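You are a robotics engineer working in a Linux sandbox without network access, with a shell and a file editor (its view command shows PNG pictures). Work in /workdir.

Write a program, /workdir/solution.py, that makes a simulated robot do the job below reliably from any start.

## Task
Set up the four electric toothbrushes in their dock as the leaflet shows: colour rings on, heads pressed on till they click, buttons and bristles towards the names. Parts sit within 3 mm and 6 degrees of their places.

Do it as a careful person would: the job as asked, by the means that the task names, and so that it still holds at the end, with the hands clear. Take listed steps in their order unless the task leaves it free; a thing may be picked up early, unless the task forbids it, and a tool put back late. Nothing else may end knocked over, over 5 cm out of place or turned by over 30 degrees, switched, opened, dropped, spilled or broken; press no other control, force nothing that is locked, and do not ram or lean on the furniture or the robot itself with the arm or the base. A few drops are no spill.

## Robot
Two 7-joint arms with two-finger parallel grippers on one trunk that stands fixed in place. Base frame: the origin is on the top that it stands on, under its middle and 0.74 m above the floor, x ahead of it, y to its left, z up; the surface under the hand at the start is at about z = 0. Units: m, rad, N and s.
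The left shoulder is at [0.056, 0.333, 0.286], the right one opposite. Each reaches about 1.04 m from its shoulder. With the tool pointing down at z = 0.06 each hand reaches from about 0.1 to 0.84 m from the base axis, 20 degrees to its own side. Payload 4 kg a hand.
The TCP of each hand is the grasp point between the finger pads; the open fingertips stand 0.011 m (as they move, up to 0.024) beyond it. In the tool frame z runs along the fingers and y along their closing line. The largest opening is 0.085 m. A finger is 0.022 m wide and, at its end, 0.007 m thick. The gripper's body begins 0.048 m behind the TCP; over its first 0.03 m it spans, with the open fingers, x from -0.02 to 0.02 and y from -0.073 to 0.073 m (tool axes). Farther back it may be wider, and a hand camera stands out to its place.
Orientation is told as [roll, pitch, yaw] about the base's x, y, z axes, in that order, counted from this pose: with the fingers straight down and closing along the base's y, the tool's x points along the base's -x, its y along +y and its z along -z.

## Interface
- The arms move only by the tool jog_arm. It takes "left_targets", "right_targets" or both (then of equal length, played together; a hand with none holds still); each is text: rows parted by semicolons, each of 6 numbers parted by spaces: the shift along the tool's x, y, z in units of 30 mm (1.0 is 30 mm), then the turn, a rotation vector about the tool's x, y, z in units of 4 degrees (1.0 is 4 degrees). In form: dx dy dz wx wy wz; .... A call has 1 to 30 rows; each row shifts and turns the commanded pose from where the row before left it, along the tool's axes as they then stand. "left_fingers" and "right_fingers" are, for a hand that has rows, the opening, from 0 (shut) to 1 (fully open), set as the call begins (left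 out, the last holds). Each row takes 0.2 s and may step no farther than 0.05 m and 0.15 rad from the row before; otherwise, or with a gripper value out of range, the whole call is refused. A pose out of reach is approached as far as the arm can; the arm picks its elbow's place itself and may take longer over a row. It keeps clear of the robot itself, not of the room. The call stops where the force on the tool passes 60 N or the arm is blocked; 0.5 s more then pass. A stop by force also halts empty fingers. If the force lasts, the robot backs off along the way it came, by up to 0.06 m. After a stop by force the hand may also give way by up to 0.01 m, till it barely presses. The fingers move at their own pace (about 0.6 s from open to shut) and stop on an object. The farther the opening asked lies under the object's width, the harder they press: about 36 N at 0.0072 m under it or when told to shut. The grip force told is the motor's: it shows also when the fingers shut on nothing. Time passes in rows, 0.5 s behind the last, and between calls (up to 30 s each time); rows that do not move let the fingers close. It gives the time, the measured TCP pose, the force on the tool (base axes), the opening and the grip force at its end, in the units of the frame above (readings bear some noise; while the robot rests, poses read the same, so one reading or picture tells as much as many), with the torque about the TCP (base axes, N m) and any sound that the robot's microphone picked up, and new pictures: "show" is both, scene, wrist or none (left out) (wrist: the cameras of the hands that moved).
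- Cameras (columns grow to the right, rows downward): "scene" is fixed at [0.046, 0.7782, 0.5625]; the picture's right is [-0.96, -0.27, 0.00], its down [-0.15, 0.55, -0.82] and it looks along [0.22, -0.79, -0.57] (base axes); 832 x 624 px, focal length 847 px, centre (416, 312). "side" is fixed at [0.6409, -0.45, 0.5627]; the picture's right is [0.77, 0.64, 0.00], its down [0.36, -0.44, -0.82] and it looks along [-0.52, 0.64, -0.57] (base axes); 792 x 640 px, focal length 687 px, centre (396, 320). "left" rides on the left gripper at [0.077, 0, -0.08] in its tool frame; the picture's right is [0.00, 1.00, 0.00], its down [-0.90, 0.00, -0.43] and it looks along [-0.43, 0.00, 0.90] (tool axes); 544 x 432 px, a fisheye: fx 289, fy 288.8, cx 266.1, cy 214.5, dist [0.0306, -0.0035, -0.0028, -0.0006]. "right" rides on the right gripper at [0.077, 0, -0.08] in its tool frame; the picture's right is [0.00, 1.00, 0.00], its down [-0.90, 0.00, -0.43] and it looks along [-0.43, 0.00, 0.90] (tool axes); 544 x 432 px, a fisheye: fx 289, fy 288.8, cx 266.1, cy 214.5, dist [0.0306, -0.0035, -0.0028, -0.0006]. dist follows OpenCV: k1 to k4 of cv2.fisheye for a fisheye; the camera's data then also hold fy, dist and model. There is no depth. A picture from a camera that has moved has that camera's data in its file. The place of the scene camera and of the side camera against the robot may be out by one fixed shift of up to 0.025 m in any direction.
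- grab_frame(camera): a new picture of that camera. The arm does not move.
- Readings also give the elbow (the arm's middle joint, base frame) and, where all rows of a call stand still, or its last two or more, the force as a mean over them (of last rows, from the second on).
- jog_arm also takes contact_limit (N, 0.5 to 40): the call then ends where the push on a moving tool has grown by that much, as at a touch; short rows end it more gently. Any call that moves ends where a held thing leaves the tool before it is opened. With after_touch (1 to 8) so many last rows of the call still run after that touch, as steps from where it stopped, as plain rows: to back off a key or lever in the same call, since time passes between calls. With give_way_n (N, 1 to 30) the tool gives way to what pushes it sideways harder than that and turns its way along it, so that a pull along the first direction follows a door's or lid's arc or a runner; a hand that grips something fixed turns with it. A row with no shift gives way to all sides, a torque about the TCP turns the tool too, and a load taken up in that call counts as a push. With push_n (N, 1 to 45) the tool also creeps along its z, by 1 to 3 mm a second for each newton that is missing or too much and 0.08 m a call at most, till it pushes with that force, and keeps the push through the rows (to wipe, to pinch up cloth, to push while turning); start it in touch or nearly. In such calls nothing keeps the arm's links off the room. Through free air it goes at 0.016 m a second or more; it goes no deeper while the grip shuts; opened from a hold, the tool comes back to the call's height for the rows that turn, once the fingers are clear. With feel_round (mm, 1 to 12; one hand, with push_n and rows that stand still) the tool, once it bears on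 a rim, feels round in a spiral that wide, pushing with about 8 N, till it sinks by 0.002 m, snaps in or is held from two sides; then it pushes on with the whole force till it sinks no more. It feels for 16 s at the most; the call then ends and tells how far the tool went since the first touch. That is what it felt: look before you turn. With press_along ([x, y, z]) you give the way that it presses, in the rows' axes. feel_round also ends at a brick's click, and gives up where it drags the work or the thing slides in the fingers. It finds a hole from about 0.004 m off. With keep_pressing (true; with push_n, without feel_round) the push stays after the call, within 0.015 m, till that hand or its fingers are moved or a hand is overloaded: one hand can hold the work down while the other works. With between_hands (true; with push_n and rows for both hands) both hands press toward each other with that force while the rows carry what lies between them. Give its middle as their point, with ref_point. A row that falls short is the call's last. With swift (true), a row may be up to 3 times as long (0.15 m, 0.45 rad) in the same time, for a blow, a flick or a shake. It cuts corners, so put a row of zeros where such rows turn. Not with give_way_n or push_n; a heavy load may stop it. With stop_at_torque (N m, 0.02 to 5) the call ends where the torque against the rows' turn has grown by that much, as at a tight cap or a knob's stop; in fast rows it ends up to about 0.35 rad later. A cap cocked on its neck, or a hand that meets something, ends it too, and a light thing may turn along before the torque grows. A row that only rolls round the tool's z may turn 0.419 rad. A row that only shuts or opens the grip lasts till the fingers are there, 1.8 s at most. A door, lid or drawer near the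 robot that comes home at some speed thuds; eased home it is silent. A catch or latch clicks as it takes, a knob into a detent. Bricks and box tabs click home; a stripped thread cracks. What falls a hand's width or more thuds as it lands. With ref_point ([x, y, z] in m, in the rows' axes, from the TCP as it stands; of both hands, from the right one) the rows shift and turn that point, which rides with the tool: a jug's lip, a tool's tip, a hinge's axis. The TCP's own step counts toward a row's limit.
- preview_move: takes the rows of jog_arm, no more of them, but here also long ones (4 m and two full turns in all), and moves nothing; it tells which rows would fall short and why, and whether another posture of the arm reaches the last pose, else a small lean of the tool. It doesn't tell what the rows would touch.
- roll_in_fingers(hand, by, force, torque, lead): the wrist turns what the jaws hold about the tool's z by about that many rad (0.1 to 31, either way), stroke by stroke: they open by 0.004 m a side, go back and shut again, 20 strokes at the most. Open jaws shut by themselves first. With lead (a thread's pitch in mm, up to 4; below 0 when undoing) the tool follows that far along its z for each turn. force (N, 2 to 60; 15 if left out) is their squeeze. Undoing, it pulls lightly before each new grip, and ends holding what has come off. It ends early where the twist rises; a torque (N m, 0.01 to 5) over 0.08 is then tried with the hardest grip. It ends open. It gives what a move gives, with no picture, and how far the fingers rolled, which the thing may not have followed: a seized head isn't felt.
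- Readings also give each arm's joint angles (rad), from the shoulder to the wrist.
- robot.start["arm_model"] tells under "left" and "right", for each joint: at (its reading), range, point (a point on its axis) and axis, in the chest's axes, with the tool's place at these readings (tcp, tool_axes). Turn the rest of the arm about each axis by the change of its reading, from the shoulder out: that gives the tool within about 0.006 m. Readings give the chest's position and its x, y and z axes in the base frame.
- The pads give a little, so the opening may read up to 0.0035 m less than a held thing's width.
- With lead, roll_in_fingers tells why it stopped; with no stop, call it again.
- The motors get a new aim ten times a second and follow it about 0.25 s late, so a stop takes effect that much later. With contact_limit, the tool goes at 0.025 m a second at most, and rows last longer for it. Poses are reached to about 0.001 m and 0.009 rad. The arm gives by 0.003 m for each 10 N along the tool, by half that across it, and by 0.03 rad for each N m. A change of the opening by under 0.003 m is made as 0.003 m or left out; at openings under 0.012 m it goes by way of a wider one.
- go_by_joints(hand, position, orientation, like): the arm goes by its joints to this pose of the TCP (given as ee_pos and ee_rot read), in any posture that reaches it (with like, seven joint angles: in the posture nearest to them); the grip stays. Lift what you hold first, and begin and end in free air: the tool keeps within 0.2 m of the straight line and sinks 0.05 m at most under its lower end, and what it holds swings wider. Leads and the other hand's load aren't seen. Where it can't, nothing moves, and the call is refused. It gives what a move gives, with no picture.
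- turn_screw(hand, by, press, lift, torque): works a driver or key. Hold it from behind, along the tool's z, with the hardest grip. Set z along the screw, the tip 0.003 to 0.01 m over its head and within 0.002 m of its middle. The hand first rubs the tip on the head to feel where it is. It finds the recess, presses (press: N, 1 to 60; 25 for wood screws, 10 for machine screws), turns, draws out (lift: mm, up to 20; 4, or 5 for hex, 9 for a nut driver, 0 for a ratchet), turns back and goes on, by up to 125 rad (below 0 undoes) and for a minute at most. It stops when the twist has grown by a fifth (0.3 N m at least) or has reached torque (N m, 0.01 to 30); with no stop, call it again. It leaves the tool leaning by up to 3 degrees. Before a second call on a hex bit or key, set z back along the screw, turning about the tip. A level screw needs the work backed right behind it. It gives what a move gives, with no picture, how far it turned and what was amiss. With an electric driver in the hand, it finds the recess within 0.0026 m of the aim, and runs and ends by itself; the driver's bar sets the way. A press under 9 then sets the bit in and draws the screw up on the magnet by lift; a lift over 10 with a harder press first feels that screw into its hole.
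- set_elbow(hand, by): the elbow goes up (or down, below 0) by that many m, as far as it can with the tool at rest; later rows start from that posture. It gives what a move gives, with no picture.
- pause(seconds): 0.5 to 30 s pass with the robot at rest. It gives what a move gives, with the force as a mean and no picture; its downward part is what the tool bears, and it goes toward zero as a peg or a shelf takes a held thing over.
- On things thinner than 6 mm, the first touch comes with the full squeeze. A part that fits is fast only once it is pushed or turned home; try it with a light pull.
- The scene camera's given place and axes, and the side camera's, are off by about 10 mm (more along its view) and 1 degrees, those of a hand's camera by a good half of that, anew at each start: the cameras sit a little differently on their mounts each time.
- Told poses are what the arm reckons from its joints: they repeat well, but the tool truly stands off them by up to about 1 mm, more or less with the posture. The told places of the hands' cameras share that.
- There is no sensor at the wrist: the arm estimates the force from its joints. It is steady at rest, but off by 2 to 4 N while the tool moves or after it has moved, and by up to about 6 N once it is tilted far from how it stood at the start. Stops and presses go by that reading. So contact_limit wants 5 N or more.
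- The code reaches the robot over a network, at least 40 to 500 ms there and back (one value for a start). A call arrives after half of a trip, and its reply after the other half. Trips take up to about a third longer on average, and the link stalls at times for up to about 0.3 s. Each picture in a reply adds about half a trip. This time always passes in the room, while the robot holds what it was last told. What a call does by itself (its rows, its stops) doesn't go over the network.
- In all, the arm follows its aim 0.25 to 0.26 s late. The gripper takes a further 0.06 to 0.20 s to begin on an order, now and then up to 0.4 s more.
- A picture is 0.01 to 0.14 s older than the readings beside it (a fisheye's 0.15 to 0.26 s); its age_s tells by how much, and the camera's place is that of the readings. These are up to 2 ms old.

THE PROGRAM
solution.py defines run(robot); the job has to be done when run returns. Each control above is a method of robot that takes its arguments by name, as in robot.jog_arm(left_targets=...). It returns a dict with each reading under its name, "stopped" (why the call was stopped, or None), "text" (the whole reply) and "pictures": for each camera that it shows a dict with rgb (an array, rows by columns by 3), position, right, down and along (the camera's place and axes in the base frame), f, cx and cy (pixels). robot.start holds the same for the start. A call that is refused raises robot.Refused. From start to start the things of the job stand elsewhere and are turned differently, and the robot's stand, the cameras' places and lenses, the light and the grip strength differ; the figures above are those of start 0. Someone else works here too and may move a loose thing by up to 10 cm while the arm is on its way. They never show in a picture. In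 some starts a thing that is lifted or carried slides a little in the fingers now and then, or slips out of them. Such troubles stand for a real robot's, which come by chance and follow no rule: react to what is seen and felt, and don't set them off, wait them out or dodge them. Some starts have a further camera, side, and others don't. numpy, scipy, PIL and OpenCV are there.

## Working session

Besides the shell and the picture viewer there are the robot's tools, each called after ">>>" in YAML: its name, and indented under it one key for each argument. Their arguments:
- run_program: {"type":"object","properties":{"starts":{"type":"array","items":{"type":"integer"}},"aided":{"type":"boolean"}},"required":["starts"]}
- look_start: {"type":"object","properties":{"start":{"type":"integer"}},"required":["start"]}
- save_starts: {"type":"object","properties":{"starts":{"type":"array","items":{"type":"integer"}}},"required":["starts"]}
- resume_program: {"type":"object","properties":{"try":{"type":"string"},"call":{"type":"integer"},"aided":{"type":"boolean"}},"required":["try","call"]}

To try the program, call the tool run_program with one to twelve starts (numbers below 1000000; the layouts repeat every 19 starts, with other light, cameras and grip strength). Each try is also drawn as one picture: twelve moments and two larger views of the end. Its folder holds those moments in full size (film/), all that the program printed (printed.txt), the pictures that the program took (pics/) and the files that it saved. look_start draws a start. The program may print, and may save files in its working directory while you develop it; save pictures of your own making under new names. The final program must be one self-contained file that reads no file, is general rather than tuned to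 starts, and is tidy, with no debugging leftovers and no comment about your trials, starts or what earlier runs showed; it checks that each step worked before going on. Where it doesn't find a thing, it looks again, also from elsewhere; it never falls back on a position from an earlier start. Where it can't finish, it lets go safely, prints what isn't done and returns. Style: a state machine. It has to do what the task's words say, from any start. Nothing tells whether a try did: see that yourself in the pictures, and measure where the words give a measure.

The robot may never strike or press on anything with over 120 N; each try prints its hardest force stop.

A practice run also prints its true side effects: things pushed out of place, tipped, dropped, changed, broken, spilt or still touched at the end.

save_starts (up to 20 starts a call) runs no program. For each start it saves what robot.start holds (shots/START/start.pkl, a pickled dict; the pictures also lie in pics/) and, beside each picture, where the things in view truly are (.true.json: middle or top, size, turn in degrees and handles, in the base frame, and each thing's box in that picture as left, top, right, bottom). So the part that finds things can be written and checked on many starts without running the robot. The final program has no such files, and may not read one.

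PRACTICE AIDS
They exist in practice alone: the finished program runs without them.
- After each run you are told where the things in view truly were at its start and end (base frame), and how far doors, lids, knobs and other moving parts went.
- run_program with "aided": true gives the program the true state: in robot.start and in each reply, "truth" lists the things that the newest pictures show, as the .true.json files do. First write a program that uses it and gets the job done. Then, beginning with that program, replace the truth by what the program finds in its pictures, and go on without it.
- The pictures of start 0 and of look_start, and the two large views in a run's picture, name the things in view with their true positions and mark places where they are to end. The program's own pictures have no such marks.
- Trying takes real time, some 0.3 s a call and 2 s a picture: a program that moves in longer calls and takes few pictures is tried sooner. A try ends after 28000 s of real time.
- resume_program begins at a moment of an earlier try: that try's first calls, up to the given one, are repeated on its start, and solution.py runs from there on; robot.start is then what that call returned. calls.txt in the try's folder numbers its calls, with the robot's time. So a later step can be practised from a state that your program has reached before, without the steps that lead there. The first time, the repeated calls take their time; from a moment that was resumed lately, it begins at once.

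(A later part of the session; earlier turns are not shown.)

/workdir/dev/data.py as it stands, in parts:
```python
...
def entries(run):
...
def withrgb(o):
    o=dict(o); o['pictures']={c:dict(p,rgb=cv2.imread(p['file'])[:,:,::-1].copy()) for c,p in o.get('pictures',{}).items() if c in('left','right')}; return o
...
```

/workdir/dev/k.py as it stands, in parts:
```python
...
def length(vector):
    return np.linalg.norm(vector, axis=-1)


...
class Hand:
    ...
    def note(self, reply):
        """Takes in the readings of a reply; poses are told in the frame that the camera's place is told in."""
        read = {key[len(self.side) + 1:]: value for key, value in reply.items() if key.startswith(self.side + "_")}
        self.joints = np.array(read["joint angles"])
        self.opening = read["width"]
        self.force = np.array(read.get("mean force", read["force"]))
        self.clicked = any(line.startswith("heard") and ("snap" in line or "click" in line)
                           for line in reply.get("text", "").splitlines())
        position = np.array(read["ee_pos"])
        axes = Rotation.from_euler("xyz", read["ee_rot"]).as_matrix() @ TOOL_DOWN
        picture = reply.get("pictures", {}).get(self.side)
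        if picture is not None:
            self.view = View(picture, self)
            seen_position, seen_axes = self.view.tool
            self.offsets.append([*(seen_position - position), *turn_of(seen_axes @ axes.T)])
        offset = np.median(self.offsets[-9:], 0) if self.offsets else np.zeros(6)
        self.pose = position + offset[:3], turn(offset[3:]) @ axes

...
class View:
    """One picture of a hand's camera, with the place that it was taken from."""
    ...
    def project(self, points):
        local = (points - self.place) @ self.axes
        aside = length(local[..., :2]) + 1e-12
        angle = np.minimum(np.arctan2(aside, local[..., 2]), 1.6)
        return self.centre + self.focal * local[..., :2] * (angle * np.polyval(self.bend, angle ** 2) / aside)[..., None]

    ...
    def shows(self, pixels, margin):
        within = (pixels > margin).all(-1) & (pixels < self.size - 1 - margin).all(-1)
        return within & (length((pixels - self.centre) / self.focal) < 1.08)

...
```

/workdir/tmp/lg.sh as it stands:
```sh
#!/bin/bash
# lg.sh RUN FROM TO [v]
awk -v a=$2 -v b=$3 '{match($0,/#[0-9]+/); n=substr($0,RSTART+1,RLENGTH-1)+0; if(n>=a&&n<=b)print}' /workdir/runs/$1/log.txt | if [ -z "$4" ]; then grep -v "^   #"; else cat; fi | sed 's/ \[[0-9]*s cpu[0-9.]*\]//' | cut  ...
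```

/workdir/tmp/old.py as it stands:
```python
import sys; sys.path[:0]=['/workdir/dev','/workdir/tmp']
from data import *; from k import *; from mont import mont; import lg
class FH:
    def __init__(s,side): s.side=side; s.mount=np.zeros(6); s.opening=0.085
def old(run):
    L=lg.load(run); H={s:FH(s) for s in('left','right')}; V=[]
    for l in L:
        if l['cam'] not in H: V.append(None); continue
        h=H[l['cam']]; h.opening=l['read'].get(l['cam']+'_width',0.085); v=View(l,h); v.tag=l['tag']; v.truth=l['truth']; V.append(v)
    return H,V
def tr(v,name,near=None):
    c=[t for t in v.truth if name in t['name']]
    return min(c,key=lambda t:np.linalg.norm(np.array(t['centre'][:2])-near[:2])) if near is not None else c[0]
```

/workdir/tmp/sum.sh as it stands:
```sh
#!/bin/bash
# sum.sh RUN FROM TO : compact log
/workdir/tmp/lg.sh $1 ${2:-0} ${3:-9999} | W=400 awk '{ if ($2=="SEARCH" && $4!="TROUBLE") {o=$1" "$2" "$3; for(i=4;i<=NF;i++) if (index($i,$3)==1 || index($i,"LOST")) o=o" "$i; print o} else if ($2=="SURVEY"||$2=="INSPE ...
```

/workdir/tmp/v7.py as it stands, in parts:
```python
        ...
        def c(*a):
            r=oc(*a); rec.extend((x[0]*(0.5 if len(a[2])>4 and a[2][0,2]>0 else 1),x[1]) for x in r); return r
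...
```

>>> run_program:
  starts: [45,51,53,54,55,56,60,61,62,63]
  aided: true

```text
start 45: the program ran to its end; ended at 1909 s after 715 calls; force stops 0; side effects: none; picture: runs/016_start45/film.png
truly, at the start (base frame, m): toothbrush dock middle [0.249, 0.211, 0.017], turned 10.0 degrees; black toothbrush handle middle [0.16, 0.37, 0.085], turned -59.0 degrees; red brush ring middle [0.314, 0.053, 0.004], turned -110.0 degrees; white toothbrush handle middle [0.298, 0.354, 0.085], turned -130.0 degrees; purple brush ring middle [0.146, -0.171, 0.004], turned -13.0 degrees; pink toothbrush handle middle [0.226, 0.376, 0.085], turned -74.0 degrees; yellow brush ring middle [0.207, 0.033, 0.004], turned 12.0 degrees; green toothbrush handle middle [0.182, 0.315, 0.085], turned -111.0 degrees; blue brush ring middle [0.254, 0.094, 0.004], turned 63.0 degrees; fresh brush head middle [0.25, -0.068, 0.05], turned -87.0 degrees; fresh brush head middle [0.252, -0.108, 0.05], turned -87.0 degrees; fresh brush head middle [0.254, -0.147, 0.05], turned -87.0 degrees; fresh brush head middle [0.256, -0.187, 0.05], turned -87.0 degrees; leaflet middle [0.558, 0.15, 0.133], turned -94.0 degrees; brush head holder middle [0.255, -0.127, 0.014], turned -87.0 degrees
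truly, at the end (base frame, m): toothbrush dock middle [0.249, 0.211, 0.017], turned 10.0 degrees; black toothbrush handle middle [0.159, 0.204, 0.105], turned 9.0 degrees; red brush ring middle [0.159, 0.205, 0.164], turned -128.0 degrees; white toothbrush handle middle [0.218, 0.214, 0.105], turned 11.0 degrees; purple brush ring middle [0.218, 0.215, 0.164], turned 132.0 degrees; pink toothbrush handle middle [0.277, 0.224, 0.105], turned 10.0 degrees; yellow brush ring middle [0.277, 0.224, 0.164], turned 138.0 degrees; green toothbrush handle middle [0.337, 0.234, 0.105], turned 10.0 degrees; blue brush ring middle [0.338, 0.234, 0.164], turned 105.0 degrees; fresh brush head middle [0.25, -0.068, 0.05], turned -87.0 degrees; fresh brush head middle [0.252, -0.108, 0.05], turned -87.0 degrees; fresh brush head middle [0.374, -0.125, 0.007], turned 127.0 degrees; fresh brush head middle [0.256, -0.188, 0.05], turned -87.0 degrees
truly, parts that move: ninth socket switch turns from -7 (shut) to 7 (open) degrees: -7 at the start, -7 to -7 on the way, -7 at the end
#58 Trouble in INSERT: the white handle has left the fingers
#208 Trouble in GRASP: stopped in row 5 (right hand): the held thing left the tool; the commanded pose is now the measured one
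#235 Trouble in GRASP: stopped in row 6 (right hand): the held thing left the tool; the commanded pose is now the measured one
#415 Trouble in INSERT: the red ring has left the fingers
#527 Trouble in INSERT: the head of the black brush has left the fingers
Not done: head of the black brush, head of the white brush, head of the pink brush, head of the green brush
1819s cpu 338 calls 715

start 51: the program ran to its end; ended at 2879 s after 882 calls; force stops 0; side effects: none; picture: runs/016_start51/film.png
truly, at the start (base frame, m): toothbrush dock middle [0.221, 0.035, 0.017], turned 91.0 degrees; black toothbrush handle middle [0.064, 0.175, 0.085], turned -100.0 degrees; red brush ring middle [0.291, -0.185, 0.004], turned -151.0 degrees; white toothbrush handle middle [0.203, 0.226, 0.085], turned -111.0 degrees; purple brush ring middle [0.135, 0.02, 0.004], turned 147.0 degrees; pink toothbrush handle middle [0.08, 0.227, 0.085], turned -46.0 degrees; yellow brush ring middle [0.202, -0.183, 0.004], turned -136.0 degrees; green toothbrush handle middle [0.193, 0.287, 0.085], turned -125.0 degrees; blue brush ring middle [0.328, 0.031, 0.004], turned -119.0 degrees; fresh brush head middle [0.089, -0.076, 0.05], turned -99.0 degrees; fresh brush head middle [0.083, -0.115, 0.05], turned -99.0 degrees; fresh brush head middle [0.077, -0.155, 0.05], turned -99.0 degrees; fresh brush head middle [0.071, -0.194, 0.05], turned -99.0 degrees; leaflet middle [0.502, 0.087, 0.133], turned -98.0 degrees; snake plant middle [0.545, -0.49, 0.25], turned -90.0 degrees
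truly, at the end (base frame, m): toothbrush dock middle [0.221, 0.035, 0.017], turned 91.0 degrees; black toothbrush handle middle [0.214, -0.056, 0.105], turned 91.0 degrees; red brush ring middle [0.214, -0.055, 0.164], turned -120.0 degrees; white toothbrush handle middle [0.214, 0.005, 0.105], turned 92.0 degrees; purple brush ring middle [0.214, 0.005, 0.164], turned 101.0 degrees; pink toothbrush handle middle [0.212, 0.064, 0.105], turned 91.0 degrees; yellow brush ring middle [0.212, 0.064, 0.164], turned -119.0 degrees; green toothbrush handle middle [0.211, 0.125, 0.105], turned 91.0 degrees; blue brush ring middle [0.211, 0.125, 0.164], turned -102.0 degrees; fresh brush head middle [0.111, -0.011, 0.007], turned -53.0 degrees; fresh brush head middle [0.216, -0.055, 0.206], turned 92.0 degrees; fresh brush head middle [0.213, 0.124, 0.208], turned 94.0 degrees; fresh brush head middle [0.216, 0.005, 0.206], turned 92.0 degrees
truly, parts that move: ninth socket switch turns from -7 (shut) to 7 (open) degrees: -7 at the start, -7 to -7 on the way, -7 at the end; tenth socket switch turns from -7 (shut) to 7 (open) degrees: 7 at the start, 7 to 7 on the way, 7 at the end
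#115 Trouble in INSERT: the green handle has left the fingers
#261 Trouble in INSERT: the purple ring has left the fingers
#385 Trouble in INSERT: the place for the head of the white brush is not where it was
#514 Trouble in INSERT: the head of the pink brush has left the fingers
Not done: head of the pink brush
2984s cpu 887 calls 882

start 53: the program ran to its end; ended at 870 s after 448 calls; force stops 0; side effects: none; picture: runs/016_start53/film.png
truly, at the start (base frame, m): toothbrush dock middle [0.222, 0.042, 0.017], turned -112.0 degrees; black toothbrush handle middle [0.241, 0.328, 0.085], turned -68.0 degrees; red brush ring middle [0.132, -0.137, 0.004], turned -132.0 degrees; white toothbrush handle middle [0.375, 0.25, 0.085], turned -105.0 degrees; purple brush ring middle [0.381, -0.08, 0.004], turned -118.0 degrees; pink toothbrush handle middle [0.202, 0.267, 0.085], turned -68.0 degrees; yellow brush ring middle [0.212, -0.313, 0.004], turned 92.0 degrees; green toothbrush handle middle [0.303, 0.301, 0.085], turned -94.0 degrees; blue brush ring middle [0.384, -0.204, 0.004], turned -169.0 degrees; fresh brush head middle [0.263, -0.139, 0.05], turned -102.0 degrees; fresh brush head middle [0.255, -0.179, 0.05], turned -102.0 degrees; fresh brush head middle [0.247, -0.218, 0.05], turned -102.0 degrees; fresh brush head middle [0.239, -0.257, 0.05], turned -102.0 degrees; leaflet middle [0.551, 0.076, 0.133], turned -88.0 degrees; snake plant middle [0.645, -0.49, 0.25], turned -90.0 degrees; brush head holder middle [0.253, -0.199, 0.014], turned -102.0 degrees
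truly, at the end (base frame, m): toothbrush dock middle [0.222, 0.042, 0.017], turned -112.0 degrees; black toothbrush handle middle [0.263, 0.122, 0.105], turned -115.0 degrees; red brush ring middle [0.263, 0.122, 0.164], turned -138.0 degrees; white toothbrush handle middle [0.241, 0.066, 0.105], turned -111.0 degrees; purple brush ring middle [0.24, 0.066, 0.164], turned -136.0 degrees; pink toothbrush handle middle [0.218, 0.011, 0.105], turned -110.0 degrees; yellow brush ring middle [0.218, 0.011, 0.164], turned 84.0 degrees; green toothbrush handle middle [0.196, -0.045, 0.105], turned -110.0 degrees; blue brush ring middle [0.196, -0.045, 0.164], turned -177.0 degrees; fresh brush head middle [0.261, 0.123, 0.207], turned -110.0 degrees; fresh brush head middle [0.239, 0.067, 0.206], turned -109.0 degrees; fresh brush head middle [0.216, 0.011, 0.208], turned -109.0 degrees; fresh brush head middle [0.195, -0.045, 0.207], turned -112.0 degrees
#111 Trouble in INSERT: the green handle has left the fingers
#220 Trouble in INSERT: the purple ring has left the fingers
#315 Trouble in INSERT: the head of the white brush has left the fingers
All four toothbrushes are set up.
1059s cpu 84 calls 448

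start 54: the program ran to its end; ended at 2061 s after 759 calls; force stops 0; side effects: none; picture: runs/016_start54/film.png
truly, at the start (base frame, m): toothbrush dock middle [0.18, 0.026, 0.017], turned -89.0 degrees; black toothbrush handle middle [0.217, 0.387, 0.085], turned -59.0 degrees; red brush ring middle [0.028, -0.102, 0.004], turned -79.0 degrees; white toothbrush handle middle [0.276, 0.266, 0.085], turned -115.0 degrees; purple brush ring middle [0.182, -0.208, 0.004], turned 132.0 degrees; pink toothbrush handle middle [0.14, 0.277, 0.085], turned -33.0 degrees; yellow brush ring middle [0.315, 0.183, 0.004], turned -157.0 degrees; green toothbrush handle middle [0.424, 0.338, 0.085], turned -94.0 degrees; blue brush ring middle [0.262, -0.228, 0.004], turned -16.0 degrees; fresh brush head middle [0.277, -0.05, 0.05], turned -86.0 degrees; fresh brush head middle [0.28, -0.09, 0.05], turned -86.0 degrees; fresh brush head middle [0.283, -0.129, 0.05], turned -86.0 degrees; fresh brush head middle [0.286, -0.169, 0.05], turned -86.0 degrees; leaflet middle [0.519, 0.058, 0.133], turned -107.0 degrees; brush head holder middle [0.284, -0.109, 0.014], turned -86.0 degrees
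truly, at the end (base frame, m): toothbrush dock middle [0.18, 0.026, 0.017], turned -89.0 degrees; black toothbrush handle middle [0.186, 0.117, 0.105], turned -89.0 degrees; red brush ring middle [0.186, 0.116, 0.164], turned -107.0 degrees; white toothbrush handle middle [0.188, 0.056, 0.105], turned -88.0 degrees; purple brush ring middle [0.188, 0.056, 0.164], turned -101.0 degrees; pink toothbrush handle middle [0.188, -0.004, 0.105], turned -90.0 degrees; yellow brush ring middle [0.188, -0.005, 0.164], turned 158.0 degrees; green toothbrush handle middle [0.19, -0.064, 0.105], turned -89.0 degrees; blue brush ring middle [0.189, -0.064, 0.164], turned -101.0 degrees; fresh brush head middle [0.186, 0.056, 0.207], turned -89.0 degrees; fresh brush head middle [0.186, -0.005, 0.207], turned -88.0 degrees; fresh brush head middle [0.184, 0.117, 0.211], turned -87.0 degrees; fresh brush head middle [0.336, -0.16, 0.007], turned -9.0 degrees
truly, parts that move: ninth socket switch turns from -7 (shut) to 7 (open) degrees: -7 at the start, -7 to -7 on the way, -7 at the end; tenth socket switch turns from -7 (shut) to 7 (open) degrees: 7 at the start, 7 to 7 on the way, 7 at the end
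#117 Trouble in INSERT: the pink handle has left the fingers
#166 Trouble in GRASP: stopped in row 4 (right hand): the held thing left the tool; the commanded pose is now the measured one
#279 Trouble in CARRY: stopped (left hand): the held thing left the tool; the commanded pose is now the measured one
#345 Trouble in INSERT: the blue ring has left the fingers
#487 Trouble in INSERT: the head of the green brush has left the fingers
Not done: head of the black brush, head of the green brush
2169s cpu 524 calls 759

start 55: the program ran to its end; ended at 876 s after 408 calls; force stops 0; side effects: none; picture: runs/016_start55/film.png
truly, at the start (base frame, m): toothbrush dock middle [0.277, -0.238, 0.017], turned 99.0 degrees; black toothbrush handle middle [0.073, -0.204, 0.085], turned 4.0 degrees; red brush ring middle [0.227, -0.398, 0.004], turned -15.0 degrees; white toothbrush handle middle [0.227, -0.04, 0.085], turned -35.0 degrees; purple brush ring middle [0.564, -0.253, 0.004], turned -81.0 degrees; pink toothbrush handle middle [0.09, -0.084, 0.085], turned 26.0 degrees; yellow brush ring middle [0.585, -0.376, 0.004], turned -106.0 degrees; green toothbrush handle middle [0.151, -0.128, 0.085], turned -75.0 degrees; blue brush ring middle [0.341, -0.521, 0.004], turned -126.0 degrees; fresh brush head middle [0.429, -0.331, 0.05], turned -46.0 degrees; fresh brush head middle [0.456, -0.36, 0.05], turned -46.0 degrees; fresh brush head middle [0.484, -0.389, 0.05], turned -46.0 degrees; fresh brush head middle [0.512, -0.418, 0.05], turned -46.0 degrees; leaflet middle [0.461, 0.076, 0.133], turned -43.0 degrees; brush head holder middle [0.472, -0.373, 0.014], turned -46.0 degrees
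truly, at the end (base frame, m): toothbrush dock middle [0.277, -0.238, 0.017], turned 99.0 degrees; black toothbrush handle middle [0.283, -0.327, 0.105], turned 97.0 degrees; red brush ring middle [0.283, -0.328, 0.164], turned -1.0 degrees; white toothbrush handle middle [0.274, -0.269, 0.105], turned 99.0 degrees; purple brush ring middle [0.274, -0.269, 0.164], turned -12.0 degrees; pink toothbrush handle middle [0.265, -0.208, 0.105], turned 96.0 degrees; yellow brush ring middle [0.264, -0.208, 0.164], turned -143.0 degrees; green toothbrush handle middle [0.256, -0.15, 0.105], turned 98.0 degrees; blue brush ring middle [0.256, -0.15, 0.164], turned -47.0 degrees; fresh brush head middle [0.285, -0.327, 0.207], turned 94.0 degrees; fresh brush head middle [0.258, -0.149, 0.207], turned 98.0 degrees; fresh brush head middle [0.276, -0.268, 0.207], turned 98.0 degrees; fresh brush head middle [0.267, -0.208, 0.208], turned 99.0 degrees
truly, parts that move: tenth socket switch turns from -7 (shut) to 7 (open) degrees: 7 at the start, 7 to 7 on the way, 7 at the end
#199 Trouble in GRASP: something is not where it was
#241 Trouble in INSERT: the place for the head of the black brush is not where it was
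All four toothbrushes are set up.
1023s cpu 99 calls 408

start 56: the program ran to its end; ended at 1457 s after 524 calls; force stops 0; side effects: none; picture: runs/016_start56/film.png
truly, at the start (base frame, m): toothbrush dock middle [0.363, -0.236, 0.017], turned 13.0 degrees; black toothbrush handle middle [0.1, -0.142, 0.085], turned -34.0 degrees; red brush ring middle [0.549, -0.304, 0.004], turned 19.0 degrees; white toothbrush handle middle [0.184, -0.12, 0.085], turned -88.0 degrees; purple brush ring middle [0.375, -0.584, 0.004], turned -91.0 degrees; pink toothbrush handle middle [0.258, -0.096, 0.085], turned -24.0 degrees; yellow brush ring middle [0.614, -0.574, 0.004], turned -12.0 degrees; green toothbrush handle middle [0.135, -0.057, 0.085], turned -43.0 degrees; blue brush ring middle [0.517, -0.63, 0.004], turned 74.0 degrees; fresh brush head middle [0.466, -0.368, 0.05], turned -59.0 degrees; fresh brush head middle [0.486, -0.402, 0.05], turned -59.0 degrees; fresh brush head middle [0.507, -0.437, 0.05], turned -59.0 degrees; fresh brush head middle [0.527, -0.471, 0.05], turned -59.0 degrees; leaflet middle [0.614, -0.05, 0.133], turned -39.0 degrees; brush head holder middle [0.498, -0.418, 0.014], turned -59.0 degrees
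truly, at the end (base frame, m): toothbrush dock middle [0.363, -0.236, 0.017], turned 13.0 degrees; black toothbrush handle middle [0.273, -0.248, 0.105], turned 14.0 degrees; red brush ring middle [0.549, -0.304, 0.004], turned 19.0 degrees; white toothbrush handle middle [0.25, -0.013, 0.012], turned 120.0 degrees; purple brush ring middle [0.375, -0.584, 0.004], turned -91.0 degrees; pink toothbrush handle middle [0.389, -0.222, 0.105], turned 14.0 degrees; yellow brush ring middle [0.614, -0.574, 0.004], turned -12.0 degrees; green toothbrush handle middle [0.448, -0.209, 0.105], turned 11.0 degrees; blue brush ring middle [0.517, -0.63, 0.004], turned 74.0 degrees; fresh brush head middle [0.466, -0.368, 0.05], turned -59.0 degrees; fresh brush head middle [0.486, -0.402, 0.05], turned -59.0 degrees; fresh brush head middle [0.507, -0.437, 0.05], turned -59.0 degrees; fresh brush head middle [0.527, -0.471, 0.05], turned -59.0 degrees
truly, parts that move: ninth socket switch turns from -7 (shut) to 7 (open) degrees: -7 at the start, -7 to -7 on the way, -7 at the end
#65 Trouble in INSERT: the white handle has left the fingers
#119 Trouble in INSERT: the pink handle does not go in
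#194 Trouble in GRASP: the white handle is not plain to see
#212 Trouble in GRASP: the fingers missed the white handle
#256 Trouble in GRASP: the white handle is not plain to see
#293 Trouble in GRASP: the white handle is not plain to see
#329 Trouble in GRASP: the white handle is not plain to see
#342 Trouble in SEARCH: no clear way for the arm
#380 Trouble in GRASP: the white handle is not plain to see
#415 Trouble in GRASP: the white handle is not where it was
#423 Trouble in GRASP: the white handle is not plain to see
#503 Trouble in INSERT: the white handle does not go in
Not done: black handle, white handle, pink handle, green handle, red ring, purple ring, yellow ring, blue ring, head of the black brush, head of the white brush, head of the pink brush, head of the green brush
1484s cpu 293 calls 524

start 60: the program ran to its end; ended at 963 s after 424 calls; force stops 0; side effects: none; picture: runs/016_start60/film.png
truly, at the start (base frame, m): toothbrush dock middle [0.243, 0.067, 0.017], turned -91.0 degrees; black toothbrush handle middle [0.158, 0.314, 0.085], turned -93.0 degrees; red brush ring middle [0.329, -0.252, 0.004], turned 130.0 degrees; white toothbrush handle middle [0.313, 0.23, 0.085], turned -126.0 degrees; purple brush ring middle [0.34, 0.164, 0.004], turned -16.0 degrees; pink toothbrush handle middle [0.145, 0.203, 0.085], turned -28.0 degrees; yellow brush ring middle [0.321, -0.008, 0.004], turned -123.0 degrees; green toothbrush handle middle [0.223, 0.352, 0.085], turned -82.0 degrees; blue brush ring middle [0.41, -0.357, 0.004], turned 147.0 degrees; fresh brush head middle [0.212, -0.187, 0.05], turned -115.0 degrees; fresh brush head middle [0.195, -0.223, 0.05], turned -115.0 degrees; fresh brush head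 middle [0.178, -0.26, 0.05], turned -115.0 degrees; fresh brush head middle [0.162, -0.296, 0.05], turned -115.0 degrees; leaflet middle [0.55, 0.005, 0.133], turned -103.0 degrees; ninth socket switch middle [0.809, -0.355, 0.287], turned to -7.0 degrees (shut -7.0, open 7.0); tenth socket switch middle [0.809, -0.385, 0.287], turned to 7.0 degrees (shut -7.0, open 7.0)
truly, at the end (base frame, m): toothbrush dock middle [0.243, 0.067, 0.017], turned -91.0 degrees; black toothbrush handle middle [0.115, 0.208, 0.012], turned 149.0 degrees; red brush ring middle [0.329, -0.252, 0.004], turned 130.0 degrees; white toothbrush handle middle [0.252, 0.097, 0.105], turned -83.0 degrees; purple brush ring middle [0.34, 0.164, 0.004], turned -16.0 degrees; pink toothbrush handle middle [0.25, 0.037, 0.105], turned -86.0 degrees; yellow brush ring middle [0.321, -0.008, 0.004], turned -123.0 degrees; green toothbrush handle middle [0.248, -0.023, 0.105], turned -90.0 degrees; blue brush ring middle [0.41, -0.357, 0.004], turned 147.0 degrees; fresh brush head middle [0.212, -0.187, 0.05], turned -115.0 degrees; fresh brush head middle [0.195, -0.223, 0.05], turned -115.0 degrees; fresh brush head middle [0.178, -0.26, 0.05], turned -115.0 degrees; fresh brush head middle [0.162, -0.296, 0.05], turned -115.0 degrees
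truly, parts that move: ninth socket switch turns from -7 (shut) to 7 (open) degrees: -7 at the start, -7 to -7 on the way, -7 at the end; tenth socket switch turns from -7 (shut) to 7 (open) degrees: 7 at the start, 7 to 7 on the way, 7 at the end
#50 Trouble in GRASP: stopped in row 5 (right hand): the held thing left the tool; the commanded pose is now the measured one
#95 Trouble in INSERT: the white handle has left the fingers
#188 Trouble in GRASP: something is not where it was
#200 Trouble in GRASP: the hand met something on its way down to the black handle
#209 Trouble in GRASP: the hand met something on its way down to the black handle
#218 Trouble in GRASP: the hand met something on its way down to the black handle
#227 Trouble in GRASP: the hand met something on its way down to the black handle
#236 Trouble in GRASP: the hand met something on its way down to the black handle
#245 Trouble in GRASP: the hand met something on its way down to the black handle
#254 Trouble in GRASP: the hand met something on its way down to the black handle
#263 Trouble in GRASP: the hand met something on its way down to the black handle
#272 Trouble in GRASP: the hand met something on its way down to the black handle
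#281 Trouble in GRASP: the hand met something on its way down to the black handle
#290 Trouble in GRASP: the hand met something on its way down to the black handle
#299 Trouble in GRASP: the hand met something on its way down to the black handle
#308 Trouble in GRASP: the hand met something on its way down to the black handle
#317 Trouble in GRASP: the hand met something on its way down to the black handle
#324 Trouble in GRASP: the black handle is not plain to see
#342 Trouble in GRASP: something is not where it was
Not done: black handle, white handle, pink handle, green handle, red ring, purple ring, yellow ring, blue ring, head of the black brush, head of the white brush, head of the pink brush, head of the green brush
948s cpu 143 calls 424

start 61: the program ran to its end; ended at 755 s after 356 calls; force stops 0; side effects: none; picture: runs/016_start61/film.png
truly, at the start (base frame, m): toothbrush dock middle [0.169, 0.035, 0.017], turned 108.0 degrees; black toothbrush handle middle [0.197, 0.34, 0.085], turned -77.0 degrees; red brush ring middle [0.363, -0.048, 0.004], turned -35.0 degrees; white toothbrush handle middle [0.324, 0.177, 0.085], turned -96.0 degrees; purple brush ring middle [0.307, -0.08, 0.004], turned 144.0 degrees; pink toothbrush handle middle [0.159, 0.261, 0.085], turned -74.0 degrees; yellow brush ring middle [0.037, -0.09, 0.004], turned -7.0 degrees; green toothbrush handle middle [0.233, 0.23, 0.085], turned -84.0 degrees; blue brush ring middle [0.185, -0.197, 0.004], turned 22.0 degrees; fresh brush head middle [0.291, -0.154, 0.05], turned -67.0 degrees; fresh brush head middle [0.307, -0.191, 0.05], turned -67.0 degrees; fresh brush head middle [0.323, -0.227, 0.05], turned -67.0 degrees; fresh brush head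 middle [0.339, -0.264, 0.05], turned -67.0 degrees; leaflet middle [0.55, 0.059, 0.133], turned -100.0 degrees; brush head holder middle [0.317, -0.208, 0.014], turned -67.0 degrees; snake plant middle [0.645, -0.49, 0.25], turned -90.0 degrees
truly, at the end (base frame, m): toothbrush dock middle [0.169, 0.035, 0.017], turned 108.0 degrees; black toothbrush handle middle [0.188, -0.053, 0.105], turned 108.0 degrees; red brush ring middle [0.188, -0.053, 0.164], turned -2.0 degrees; white toothbrush handle middle [0.17, 0.005, 0.105], turned 108.0 degrees; purple brush ring middle [0.17, 0.005, 0.164], turned 162.0 degrees; pink toothbrush handle middle [0.153, 0.061, 0.105], turned 108.0 degrees; yellow brush ring middle [0.153, 0.062, 0.164], turned -35.0 degrees; green toothbrush handle middle [0.133, 0.119, 0.105], turned 108.0 degrees; blue brush ring middle [0.133, 0.119, 0.164], turned 176.0 degrees; fresh brush head middle [0.19, -0.053, 0.207], turned 109.0 degrees; fresh brush head middle [0.172, 0.006, 0.206], turned 111.0 degrees; fresh brush head middle [0.135, 0.119, 0.206], turned 108.0 degrees; fresh brush head middle [0.155, 0.062, 0.207], turned 105.0 degrees
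All four toothbrushes are set up.
981s cpu 73 calls 356

start 62: the program ran to its end; ended at 1754 s after 685 calls; force stops 0; side effects: none; picture: runs/016_start62/film.png
truly, at the start (base frame, m): toothbrush dock middle [0.191, 0.235, 0.017], turned -84.0 degrees; black toothbrush handle middle [0.051, 0.504, 0.085], turned -44.0 degrees; red brush ring middle [0.07, 0.039, 0.004], turned 69.0 degrees; white toothbrush handle middle [0.319, 0.317, 0.085], turned -118.0 degrees; purple brush ring middle [0.074, 0.181, 0.004], turned 77.0 degrees; pink toothbrush handle middle [0.132, 0.459, 0.085], turned -74.0 degrees; yellow brush ring middle [0.094, -0.134, 0.004], turned 113.0 degrees; green toothbrush handle middle [0.229, 0.492, 0.085], turned -120.0 degrees; blue brush ring middle [-0.043, 0.21, 0.004], turned -86.0 degrees; fresh brush head middle [0.22, 0.051, 0.05], turned -111.0 degrees; fresh brush head middle [0.206, 0.014, 0.05], turned -111.0 degrees; fresh brush head middle [0.192, -0.023, 0.05], turned -111.0 degrees; fresh brush head middle [0.178, -0.061, 0.05], turned -111.0 degrees; leaflet middle [0.47, 0.36, 0.133], turned -94.0 degrees; brush head holder middle [0.201, -0.005, 0.014], turned -111.0 degrees; ninth socket switch middle [0.709, -0.155, 0.287], turned to -7.0 degrees (shut -7.0, open 7.0)
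truly, at the end (base frame, m): toothbrush dock middle [0.191, 0.235, 0.017], turned -84.0 degrees; black toothbrush handle middle [0.19, 0.326, 0.105], turned -85.0 degrees; red brush ring middle [0.171, 0.295, 0.024], turned -60.0 degrees; white toothbrush handle middle [0.196, 0.265, 0.105], turned -84.0 degrees; purple brush ring middle [0.196, 0.266, 0.164], turned 145.0 degrees; pink toothbrush handle middle [0.202, 0.206, 0.105], turned -85.0 degrees; yellow brush ring middle [0.201, 0.206, 0.164], turned 33.0 degrees; green toothbrush handle middle [0.209, 0.146, 0.105], turned -92.0 degrees; blue brush ring middle [0.209, 0.147, 0.164], turned -118.0 degrees; fresh brush head middle [0.22, 0.051, 0.05], turned -111.0 degrees; fresh brush head middle [0.206, 0.014, 0.05], turned -111.0 degrees; fresh brush head middle [0.192, -0.023, 0.05], turned -110.0 degrees; fresh brush head middle [0.178, -0.061, 0.05], turned -111.0 degrees
truly, parts that move: ninth socket switch turns from -7 (shut) to 7 (open) degrees: -7 at the start, -7 to -7 on the way, -7 at the end; hobby room window sash turns from 0 (shut) to 80 (open) degrees: 0 at the start, 0 to 0 on the way, 0 at the end; tenth socket switch turns from -7 (shut) to 7 (open) degrees: 7 at the start, 7 to 7 on the way, 7 at the end
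#79 Trouble in INSERT: the white handle has left the fingers
#262 Trouble in INSERT: the pink handle does not go in
#386 Trouble in CARRY: stopped (right hand): the held thing left the tool; the commanded pose is now the measured one
#563 Trouble in INSERT: the yellow ring has left the fingers
Not done: red ring, head of the black brush, head of the white brush, head of the pink brush, head of the green brush
1632s cpu 209 calls 685

start 63: the program ran to its end; ended at 661 s after 340 calls; force stops 0; side effects: none; picture: runs/016_start63/film.png
truly, at the start (base frame, m): toothbrush dock middle [0.34, -0.245, 0.017], turned -5.0 degrees; black toothbrush handle middle [0.07, -0.205, 0.085], turned -48.0 degrees; red brush ring middle [0.627, -0.555, 0.004], turned 86.0 degrees; white toothbrush handle middle [0.177, -0.137, 0.085], turned -81.0 degrees; purple brush ring middle [0.305, -0.457, 0.004], turned 141.0 degrees; pink toothbrush handle middle [0.131, -0.195, 0.085], turned 18.0 degrees; yellow brush ring middle [0.388, -0.47, 0.004], turned -143.0 degrees; green toothbrush handle middle [0.072, -0.057, 0.085], turned -25.0 degrees; blue brush ring middle [0.563, -0.338, 0.004], turned -145.0 degrees; fresh brush head middle [0.452, -0.427, 0.05], turned -22.0 degrees; fresh brush head middle [0.489, -0.442, 0.05], turned -22.0 degrees; fresh brush head middle [0.527, -0.456, 0.05], turned -22.0 degrees; fresh brush head middle [0.564, -0.471, 0.05], turned -22.0 degrees; leaflet middle [0.566, -0.069, 0.133], turned -56.0 degrees; brush head holder middle [0.509, -0.447, 0.014], turned -22.0 degrees; ninth socket switch middle [0.964, -0.175, 0.287], turned to -7.0 degrees (shut -7.0, open 7.0)
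truly, at the end (base frame, m): toothbrush dock middle [0.34, -0.245, 0.017], turned -5.0 degrees; black toothbrush handle middle [0.252, -0.229, 0.105], turned -5.0 degrees; red brush ring middle [0.252, -0.228, 0.164], turned -131.0 degrees; white toothbrush handle middle [0.311, -0.234, 0.105], turned -5.0 degrees; purple brush ring middle [0.312, -0.234, 0.164], turned -176.0 degrees; pink toothbrush handle middle [0.372, -0.239, 0.105], turned -7.0 degrees; yellow brush ring middle [0.372, -0.239, 0.164], turned -84.0 degrees; green toothbrush handle middle [0.431, -0.244, 0.105], turned -5.0 degrees; blue brush ring middle [0.431, -0.243, 0.164], turned -134.0 degrees; fresh brush head middle [0.252, -0.231, 0.206], turned -3.0 degrees; fresh brush head middle [0.311, -0.236, 0.207], turned -7.0 degrees; fresh brush head middle [0.431, -0.246, 0.207], turned -3.0 degrees; fresh brush head middle [0.372, -0.241, 0.207], turned -2.0 degrees
truly, parts that move: ninth socket switch turns from -7 (shut) to 7 (open) degrees: -7 at the start, -7 to -7 on the way, -7 at the end
All four toothbrushes are set up.
885s cpu 70 calls 340
```

```bash
cd /workdir; W=300 tmp/sum.sh 016_start45 515 720 | cut -c1-200; echo; echo; W=300 tmp/sum.sh 016_start51 500 900 | cut -c1-200 | head -24; echo; echo; W=300 tmp/sum.sh 016_start54 440 900 | cut -c1-200 | head -24
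```

```text
#526-527 INSERT He0 TROUBLE the head of the black brush has left the fingers
#529-560 SEARCH He0 He0LOST
#560-586 SURVEY He0; #586-619 SEARCH He0 He0LOST
#619-644 SURVEY He0; #644-665 SEARCH He0 He0LOST
#665-688 SURVEY He0; #688-713 SEARCH He0 He0LOST
#713-713 SURVEY He0; 


#513-514 INSERT He2 TROUBLE the head of the pink brush has left the fingers
#516-523 SEARCH He2 He2(2,1,1,92°,tilt90/96)
#523-523 He3 left c1.3 p0 ; gap 4.0; PRESS True; REL (-0,1,-1,-3°)
#551-576 SEARCH He2 He2(1,-1,1,72°,tilt90/90)
#576-599 SEARCH He2 He2(1,-1,1,78°,tilt90/90)
#599-628 SEARCH He2 He2LOST
#628-651 SURVEY He2; #651-677 SEARCH He2 He2(1,-1,2,77°,tilt90/89)
#677-706 SEARCH He2 He2(1,-1,2,72°,tilt90/89)
#706-734 SEARCH He2 He2LOST
#734-759 SURVEY He2; #759-769 SEARCH He2 He2(0,-0,2,81°,tilt90/88)
#769-794 SEARCH He2 He2(0,-1,1,75°,tilt90/89)
#794-820 SEARCH He2 He2LOST
#820-842 SURVEY He2; #842-852 SEARCH He2 He2(0,-0,0,87°,tilt90/89)
#852-880 SEARCH He2 He2LOST
#880-880 SURVEY He2; 


gap 10.5; PRESS True; REL (-0,1,-0,-1°)
#471-471 He3 left c0.4 p0 ; #486-487 INSERT He3 TROUBLE the head of the green brush has left the fingers
#489-514 SEARCH He3 He3(-25,44,3,145°,tilt93/93)
#514-539 SEARCH He3 He3LOST
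#539-560 SURVEY He3; #560-585 SEARCH He3 He3(-28,34,-2,177°,tilt93/83)
#585-615 SEARCH He3 He3LOST
#615-638 SURVEY He3; #638-670 SEARCH He3 He3(34,33,-0,-161°,tilt93/89)
#670-704 SEARCH He3 He3LOST
#704-727 SURVEY He3; #727-757 SEARCH He3 He3LOST
#757-757 SURVEY He3; 
```

```bash
cd /workdir; W=300 tmp/sum.sh 016_start56 60 600 | cut -c1-200; echo; echo; W=300 tmp/sum.sh 016_start60 30 600 | cut -c1-200 | grep -v "met something"; echo; echo; W=300 tmp/sum.sh 016_start62 60 700 | cut -c1-220; echo; W=300 tmp/sum.sh 016_start55 190 290 | cut -c1-220; W=300 tmp/sum.sh 016_start51 370 410 | cut -c1-220
```

```text
#62-65 INSERT Ha1 TROUBLE the white handle has left the fingers
#67-72 SEARCH Ha1 Ha1(-2,-5,-9,78°,tilt106/92)
#72-72 Ha2 left c1.4 p15 ; #85-119 INSERT Ha2 TROUBLE the pink handle does not go in
gap 4.4; REL (-4,-8,0,-1°)
#130-135 SEARCH Ha2 Ha2(1,0,-0,89°)
#135-137 INSPECT Ha2; #137-139 INSPECT Ha2; #139-144 INSPECT Ha2; #144-144 Ha2 right c0.6 p0 ; gap 0.7; REL (0,-0,-1,-1°)
#165-165 Ha3 right c1.8 p15 ; gap 1.2; REL (0,-1,-1,2°)
#186-186 Ha1 left c6.3 p55 ; #186-194 GRASP Ha1 TROUBLE the white handle is not plain to see
#196-201 SEARCH Ha1 Ha1(17,-8,-14,-89°,tilt106/94)
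#201-201 Ha1 left c4.4 p75 ASIDE; #201-212 GRASP Ha1 TROUBLE the fingers missed the white handle
#215-246 SEARCH Ha1 Ha1(32,-28,-11,78°,tilt106/93)
#246-246 Ha1 left c8.1 p55 ; #246-256 GRASP Ha1 TROUBLE the white handle is not plain to see
#258-285 SEARCH Ha1 Ha1(-7,-1,-12,78°,tilt106/92)
#285-285 Ha1 left c7.5 p55 ; #285-293 GRASP Ha1 TROUBLE the white handle is not plain to see
#295-321 SEARCH Ha1 Ha1(21,-10,-8,-87°,tilt106/88)
#321-321 Ha1 left c10.8 p75 ; #321-329 GRASP Ha1 TROUBLE the white handle is not plain to see
#331-342 SEARCH Ha1 TROUBLE no clear way for the arm
#344-372 SEARCH Ha1 Ha1(47,-1,-9,-71°,tilt106/90)
#372-372 Ha1 left c5.2 p75 ASIDE; #372-380 GRASP Ha1 TROUBLE the white handle is not plain to see
#382-407 SEARCH Ha1 Ha1(-29,23,-6,79°,tilt106/87)
#407-407 Ha1 left c7.1 p65 ; #407-415 GRASP Ha1 TROUBLE the white handle is not where it was
#417-417 Ha1 left c6.5 p65 ; #417-423 GRASP Ha1 TROUBLE the white handle is not plain to see
#425-450 SEARCH Ha1 Ha1(30,-17,-6,93°,tilt106/85)
#450-450 Ha1 left c6.6 p55 ; #469-503 INSERT Ha1 TROUBLE the white handle does not go in
gap -7.1; REL (23,17,8,90°,tilt91/85)
#517-522 SEARCH Ha1 Ha1(31,20,-6,-91°,tilt91/87)


#31-33 INSPECT Ha0; #33-35 INSPECT Ha0; #35-35 Ha0 right c3.8 p30 ; #35-50 GRASP Ha0 TROUBLE stopped in row 5 (right hand): the held thing left the tool; the 
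#53-79 SEARCH Ha0 Ha0(14,18,-2,-99°,tilt91/89)
#79-79 Ha1 left c1.4 p15 ; #94-95 INSERT Ha1 TROUBLE the white handle has left the fingers
#97-102 SEARCH Ha1 Ha1(-22,-3,4,-92°,tilt91/83)
#102-102 Ha1 right c4.3 p55 ; gap 3.1; REL (70,-88,93,-18°,tilt91/0)
#132-138 SEARCH Ha1 Ha1(3,7,2,-91°,tilt91/91)
#138-138 Ha2 right c0.7 p0 ; gap -0.5; REL (-0,0,0,-5°)
#159-159 Ha3 right c2.2 p15 ; gap 0.7; REL (0,1,0,-1°)
#180-180 Ha0 right c5.4 p90 ASIDE; #180-188 GRASP Ha0 TROUBLE something is not where it was
#190-193 SEARCH Ri1 Ri1(-1,1,-0)
#319-319 Ha0 right c8.5 p90 ASIDE; #319-324 GRASP Ha0 TROUBLE the black handle is not plain to see
#326-333 SEARCH Ha0 Ha0(-6,-4,-1,90°,tilt91/92)
#333-333 Ha0 right c7.2 p65 ; #333-342 GRASP Ha0 TROUBLE something is not where it was
#344-347 SEARCH Ri1 Ri1(-1,1,-0)
#347-347 Ha1 right c5.2 p90 ASIDE; gap -2.8; REL (-2,-0,2,-91°,tilt91/91)
#369-372 SEARCH Ha1 Ha1(-2,-0,2,-91°,tilt91/90)
#372-372 Ha1 left c5.4 p65 ; gap -0.6; REL (1,1,0,-68°)
#398-422 SEARCH Ha1 Ha1(-0,0,1,-8°)


#78-79 INSERT Ha1 TROUBLE the white handle has left the fingers
#81-86 SEARCH Ha1 Ha1(5,5,-3,90°,tilt82/88)
#86-86 Ha1 right c4.2 p45 ; gap 0.3; REL (1,-4,-0,104°)
#117-162 SEARCH Ha1 Ha1LOST
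#162-185 SURVEY Ha1; #185-185 Ha3 left c2.5 p30 ; gap 0.8; REL (0,-0,-0,2°)
#208-208 Ha2 left c5.9 p45 ; #228-262 INSERT Ha2 TROUBLE the pink handle does not go in
gap -9.8; REL (8,-20,0,-11°)
#286-291 SEARCH Ha2 Ha2(0,-0,0,19°)
#291-293 INSPECT Ha2; #293-295 INSPECT Ha2; #295-295 Ha2 right c1.7 p0 ; gap 0.3; REL (0,-1,-0,3°)
#319-322 INSPECT Ha0; #322-322 Ha1 right c2.8 p15 ; gap 0.4; REL (1,-1,-0,0°)
#344-348 INSPECT Ha1; #348-348 Ha2 right c0.9 p0 ; gap 0.3; REL (2,-2,-0,3°)
#369-373 INSPECT Ha2; #373-373 Ri0 right c4.7 p30 ; #385-386 CARRY Ri0 TROUBLE stopped (right hand): the held thing left the tool; the command
#389-416 SEARCH Ri0 Ri0LOST
#416-441 SURVEY Ri0; #441-468 SEARCH Ri0 Ri0LOST
#468-491 SURVEY Ri0; #491-518 SEARCH Ri0 Ri0?
#518-518 Ri1 right c2.4 p15 ; gap -0.1; REL (1,-2,0)
#544-544 Ri2 right c2.6 p30 ; #562-563 INSERT Ri2 TROUBLE the yellow ring has left the fingers
#566-576 SEARCH Ri2 Ri2(-0,-2,2,tilt95/76)
#576-576 Ri2 right c5.6 p55 ; gap 3.4; REL (1,-3,-0,tilt180/0)
#628-632 SEARCH Ri2 Ri2(1,-3,0,tilt180/0)
#632-632 Ri3 right c1.4 p15 ; gap -1.0; REL (1,-3,-0)
#656-683 SEARCH Ri0 Ri0LOST
#683-683 SURVEY Ri0; 

#191-191 Ri3 right c1.0 p15 ; #191-199 GRASP Ri3 TROUBLE something is not where it was
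#201-206 SEARCH Ri3 Ri3(-0,-1,0)
#206-206 Ri3 right c1.1 p15 ; gap -0.7; REL (-2,-1,0)
#227-227 He0 right c2.7 p0 ; #240-241 INSERT He0 TROUBLE the place for the head of the black brush is not where it was
gap 0.1; REL (-0,-0,5,-1°)
#252-255 SEARCH Ha0 Ha0(-5,-1,0,2°) He0LOST
#255-281 SEARCH He0 He0(0,-1,1,3°)
#281-281 He0 right c1.7 p0 ; 
#382-385 INSERT He1 TROUBLE the place for the head of the white brush is not where it was
gap -5.4; REL (4,3,6,0°)
#396-427 SEARCH Ha1 Ha1(1,-0,1,-2°) He1LOST
```

```bash
cd /workdir/tmp; export OPENBLAS_NUM_THREADS=1; cat v7.py; cat > x1.py <<'EOF'
"""crops of a thing in search views: x1.py RUN FROM TO name N [out]"""
from old import *
run,a,b,name,N=sys.argv[1],int(sys.argv[2]),int(sys.argv[3]),sys.argv[4],int(sys.argv[5])
E=entries(run); c=[]
for n,nm,kw,o in E:
    if a<=n<=b and isinstance(o,dict):
        for s,p in o.get('pictures',{}).items():
            T=[t for t in o.get('truth') or [] if name in t['name'] and (t['tilt']>30 or 'ring' in name) and t['centre'][2]<0.1]
            if s in('left','right') and T:
                h=FH(s); h.mount=np.zeros(3),np.eye(3); v=View(withrgb(o)['pictures'][s],h); q=v.project(np.array(T[0]['centre'])); d=length(v.place-T[0]['centre'])
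                if v.shows(q,15): c.append((d,n,v.rgb,q,T[0]))
c.sort(key=lambda x:x[0]); ims=[]; print(len(c),c[0][4] if c else '')
for d,n,rgb,q,t in c[:N]:
    w=int((0.11 if 'handle' in name else 0.07)*289/d); x,y=q.astype(int); im=cv2.copyMakeBorder(rgb[:,:,::-1],w,w,w,w,0)[y:y+2*w,x:x+2*w]
    im=cv2.resize(im,(300,300),interpolation=cv2.INTER_CUBIC); cv2.putText(im,f'{run[-2:]} #{n} {d:.2f}',(3,14),0,0.5,(0,255,255),1); ims.append(im)
while len(ims)<N: ims.append(np.zeros((300,300,3),np.uint8))
cv2.imwrite(sys.argv[6],np.hstack(ims))
EOF
python x1.py 016_start45 529 720 head 5 r0.png; python x1.py 016_start54 489 760 head 5 r1.png; python x1.py 016_start51 516 900 head 5 r2.png; python x1.py 016_start62 389 690 "red brush" 5 r3.png; python -c "
import cv2,numpy as np
cv2.imwrite('a.png',np.vstack([cv2.imread(f'r{i}.png') for i in range(4)]))"
```

```text
"""search benchmark: v7.py RUN..."""
from old import *
import drive,re,time
for run in sys.argv[1:]:
    H,V=load(run); base=Scene(list(H.values())); mounts={s:h.mount for s,h in H.items()}
    for h in H.values(): h.mount=np.zeros(3),np.eye(3)
    if not base.chart(V[:12]): continue
    for l in open(f'/workdir/runs/{run}/log.txt'):
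        m=re.match(r'#(\d+)-(\d+) SEARCH (\w\w)(\d)',l)
        if not m: continue
        a,b=int(m[1]),int(m[2]); i={'Ha':0,'Ri':4,'He':8}[m[3]]+int(m[4]); W=[v for v in V if a<v.n<=b]
        if not W: continue
        sc=scene_at(H,W[0]); sc.table,sc.screens,sc.room=base.table,base.screens,base.room; p=sc.parts[i]; last=p.pose; o=f'{run[-2:]} #{a} {drive.short(p)}'
        for v in W: v.screen(Space(v.arms,sc.screens))
        oc=sc._candidates; rec=[]
        def c(*a):
            r=oc(*a); rec.extend((x[0]*(0.5 if len(a[2])>4 and a[2][0,2]>0 else 1),x[1]) for x in r); return r
        sc._candidates=c
        for j in range(min(len(W),3)):
            rec.clear(); p.lost=True; p.pose=last; t=time.time(); sc.locate(p,W[:j+1],sc.spots(W[:j+1])); rec.sort(key=lambda x:-x[0])
            truth=[x for v in W[:j+1] for x in v.truth]
            far=[s for s,P in rec if length(P[0]+P[1][:,2]*p.hold/2-rec[0][1][0]-rec[0][1][1][:,2]*p.hold/2)>0.04]
            o+=f" | {'LOST' if p.lost else drive.perr(p,truth)} {rec[0][0] if rec else 0:.2f}/{max(far,default=0):.2f} {time.time()-t:.0f}s"
        print(o.replace('0.','.'),flush=True)
63 {'name': 'fresh brush head', 'centre': [0.374, -0.125, 0.007], 'size': [0.014, 0.018, 0.077], 'yaw': 127.0, 'tilt': 86, 'foot_top_z': [-0.004, 0.019]}
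91 {'name': 'fresh brush head', 'centre': [0.336, -0.16, 0.007], 'size': [0.014, 0.018, 0.077], 'yaw': -9.0, 'tilt': 93, 'foot_top_z': [-0.004, 0.019]}
128 {'name': 'fresh brush head', 'centre': [0.111, -0.011, 0.007], 'size': [0.014, 0.018, 0.077], 'yaw': -53.0, 'tilt': 90, 'foot_top_z': [-0.003, 0.018]}
0 
```

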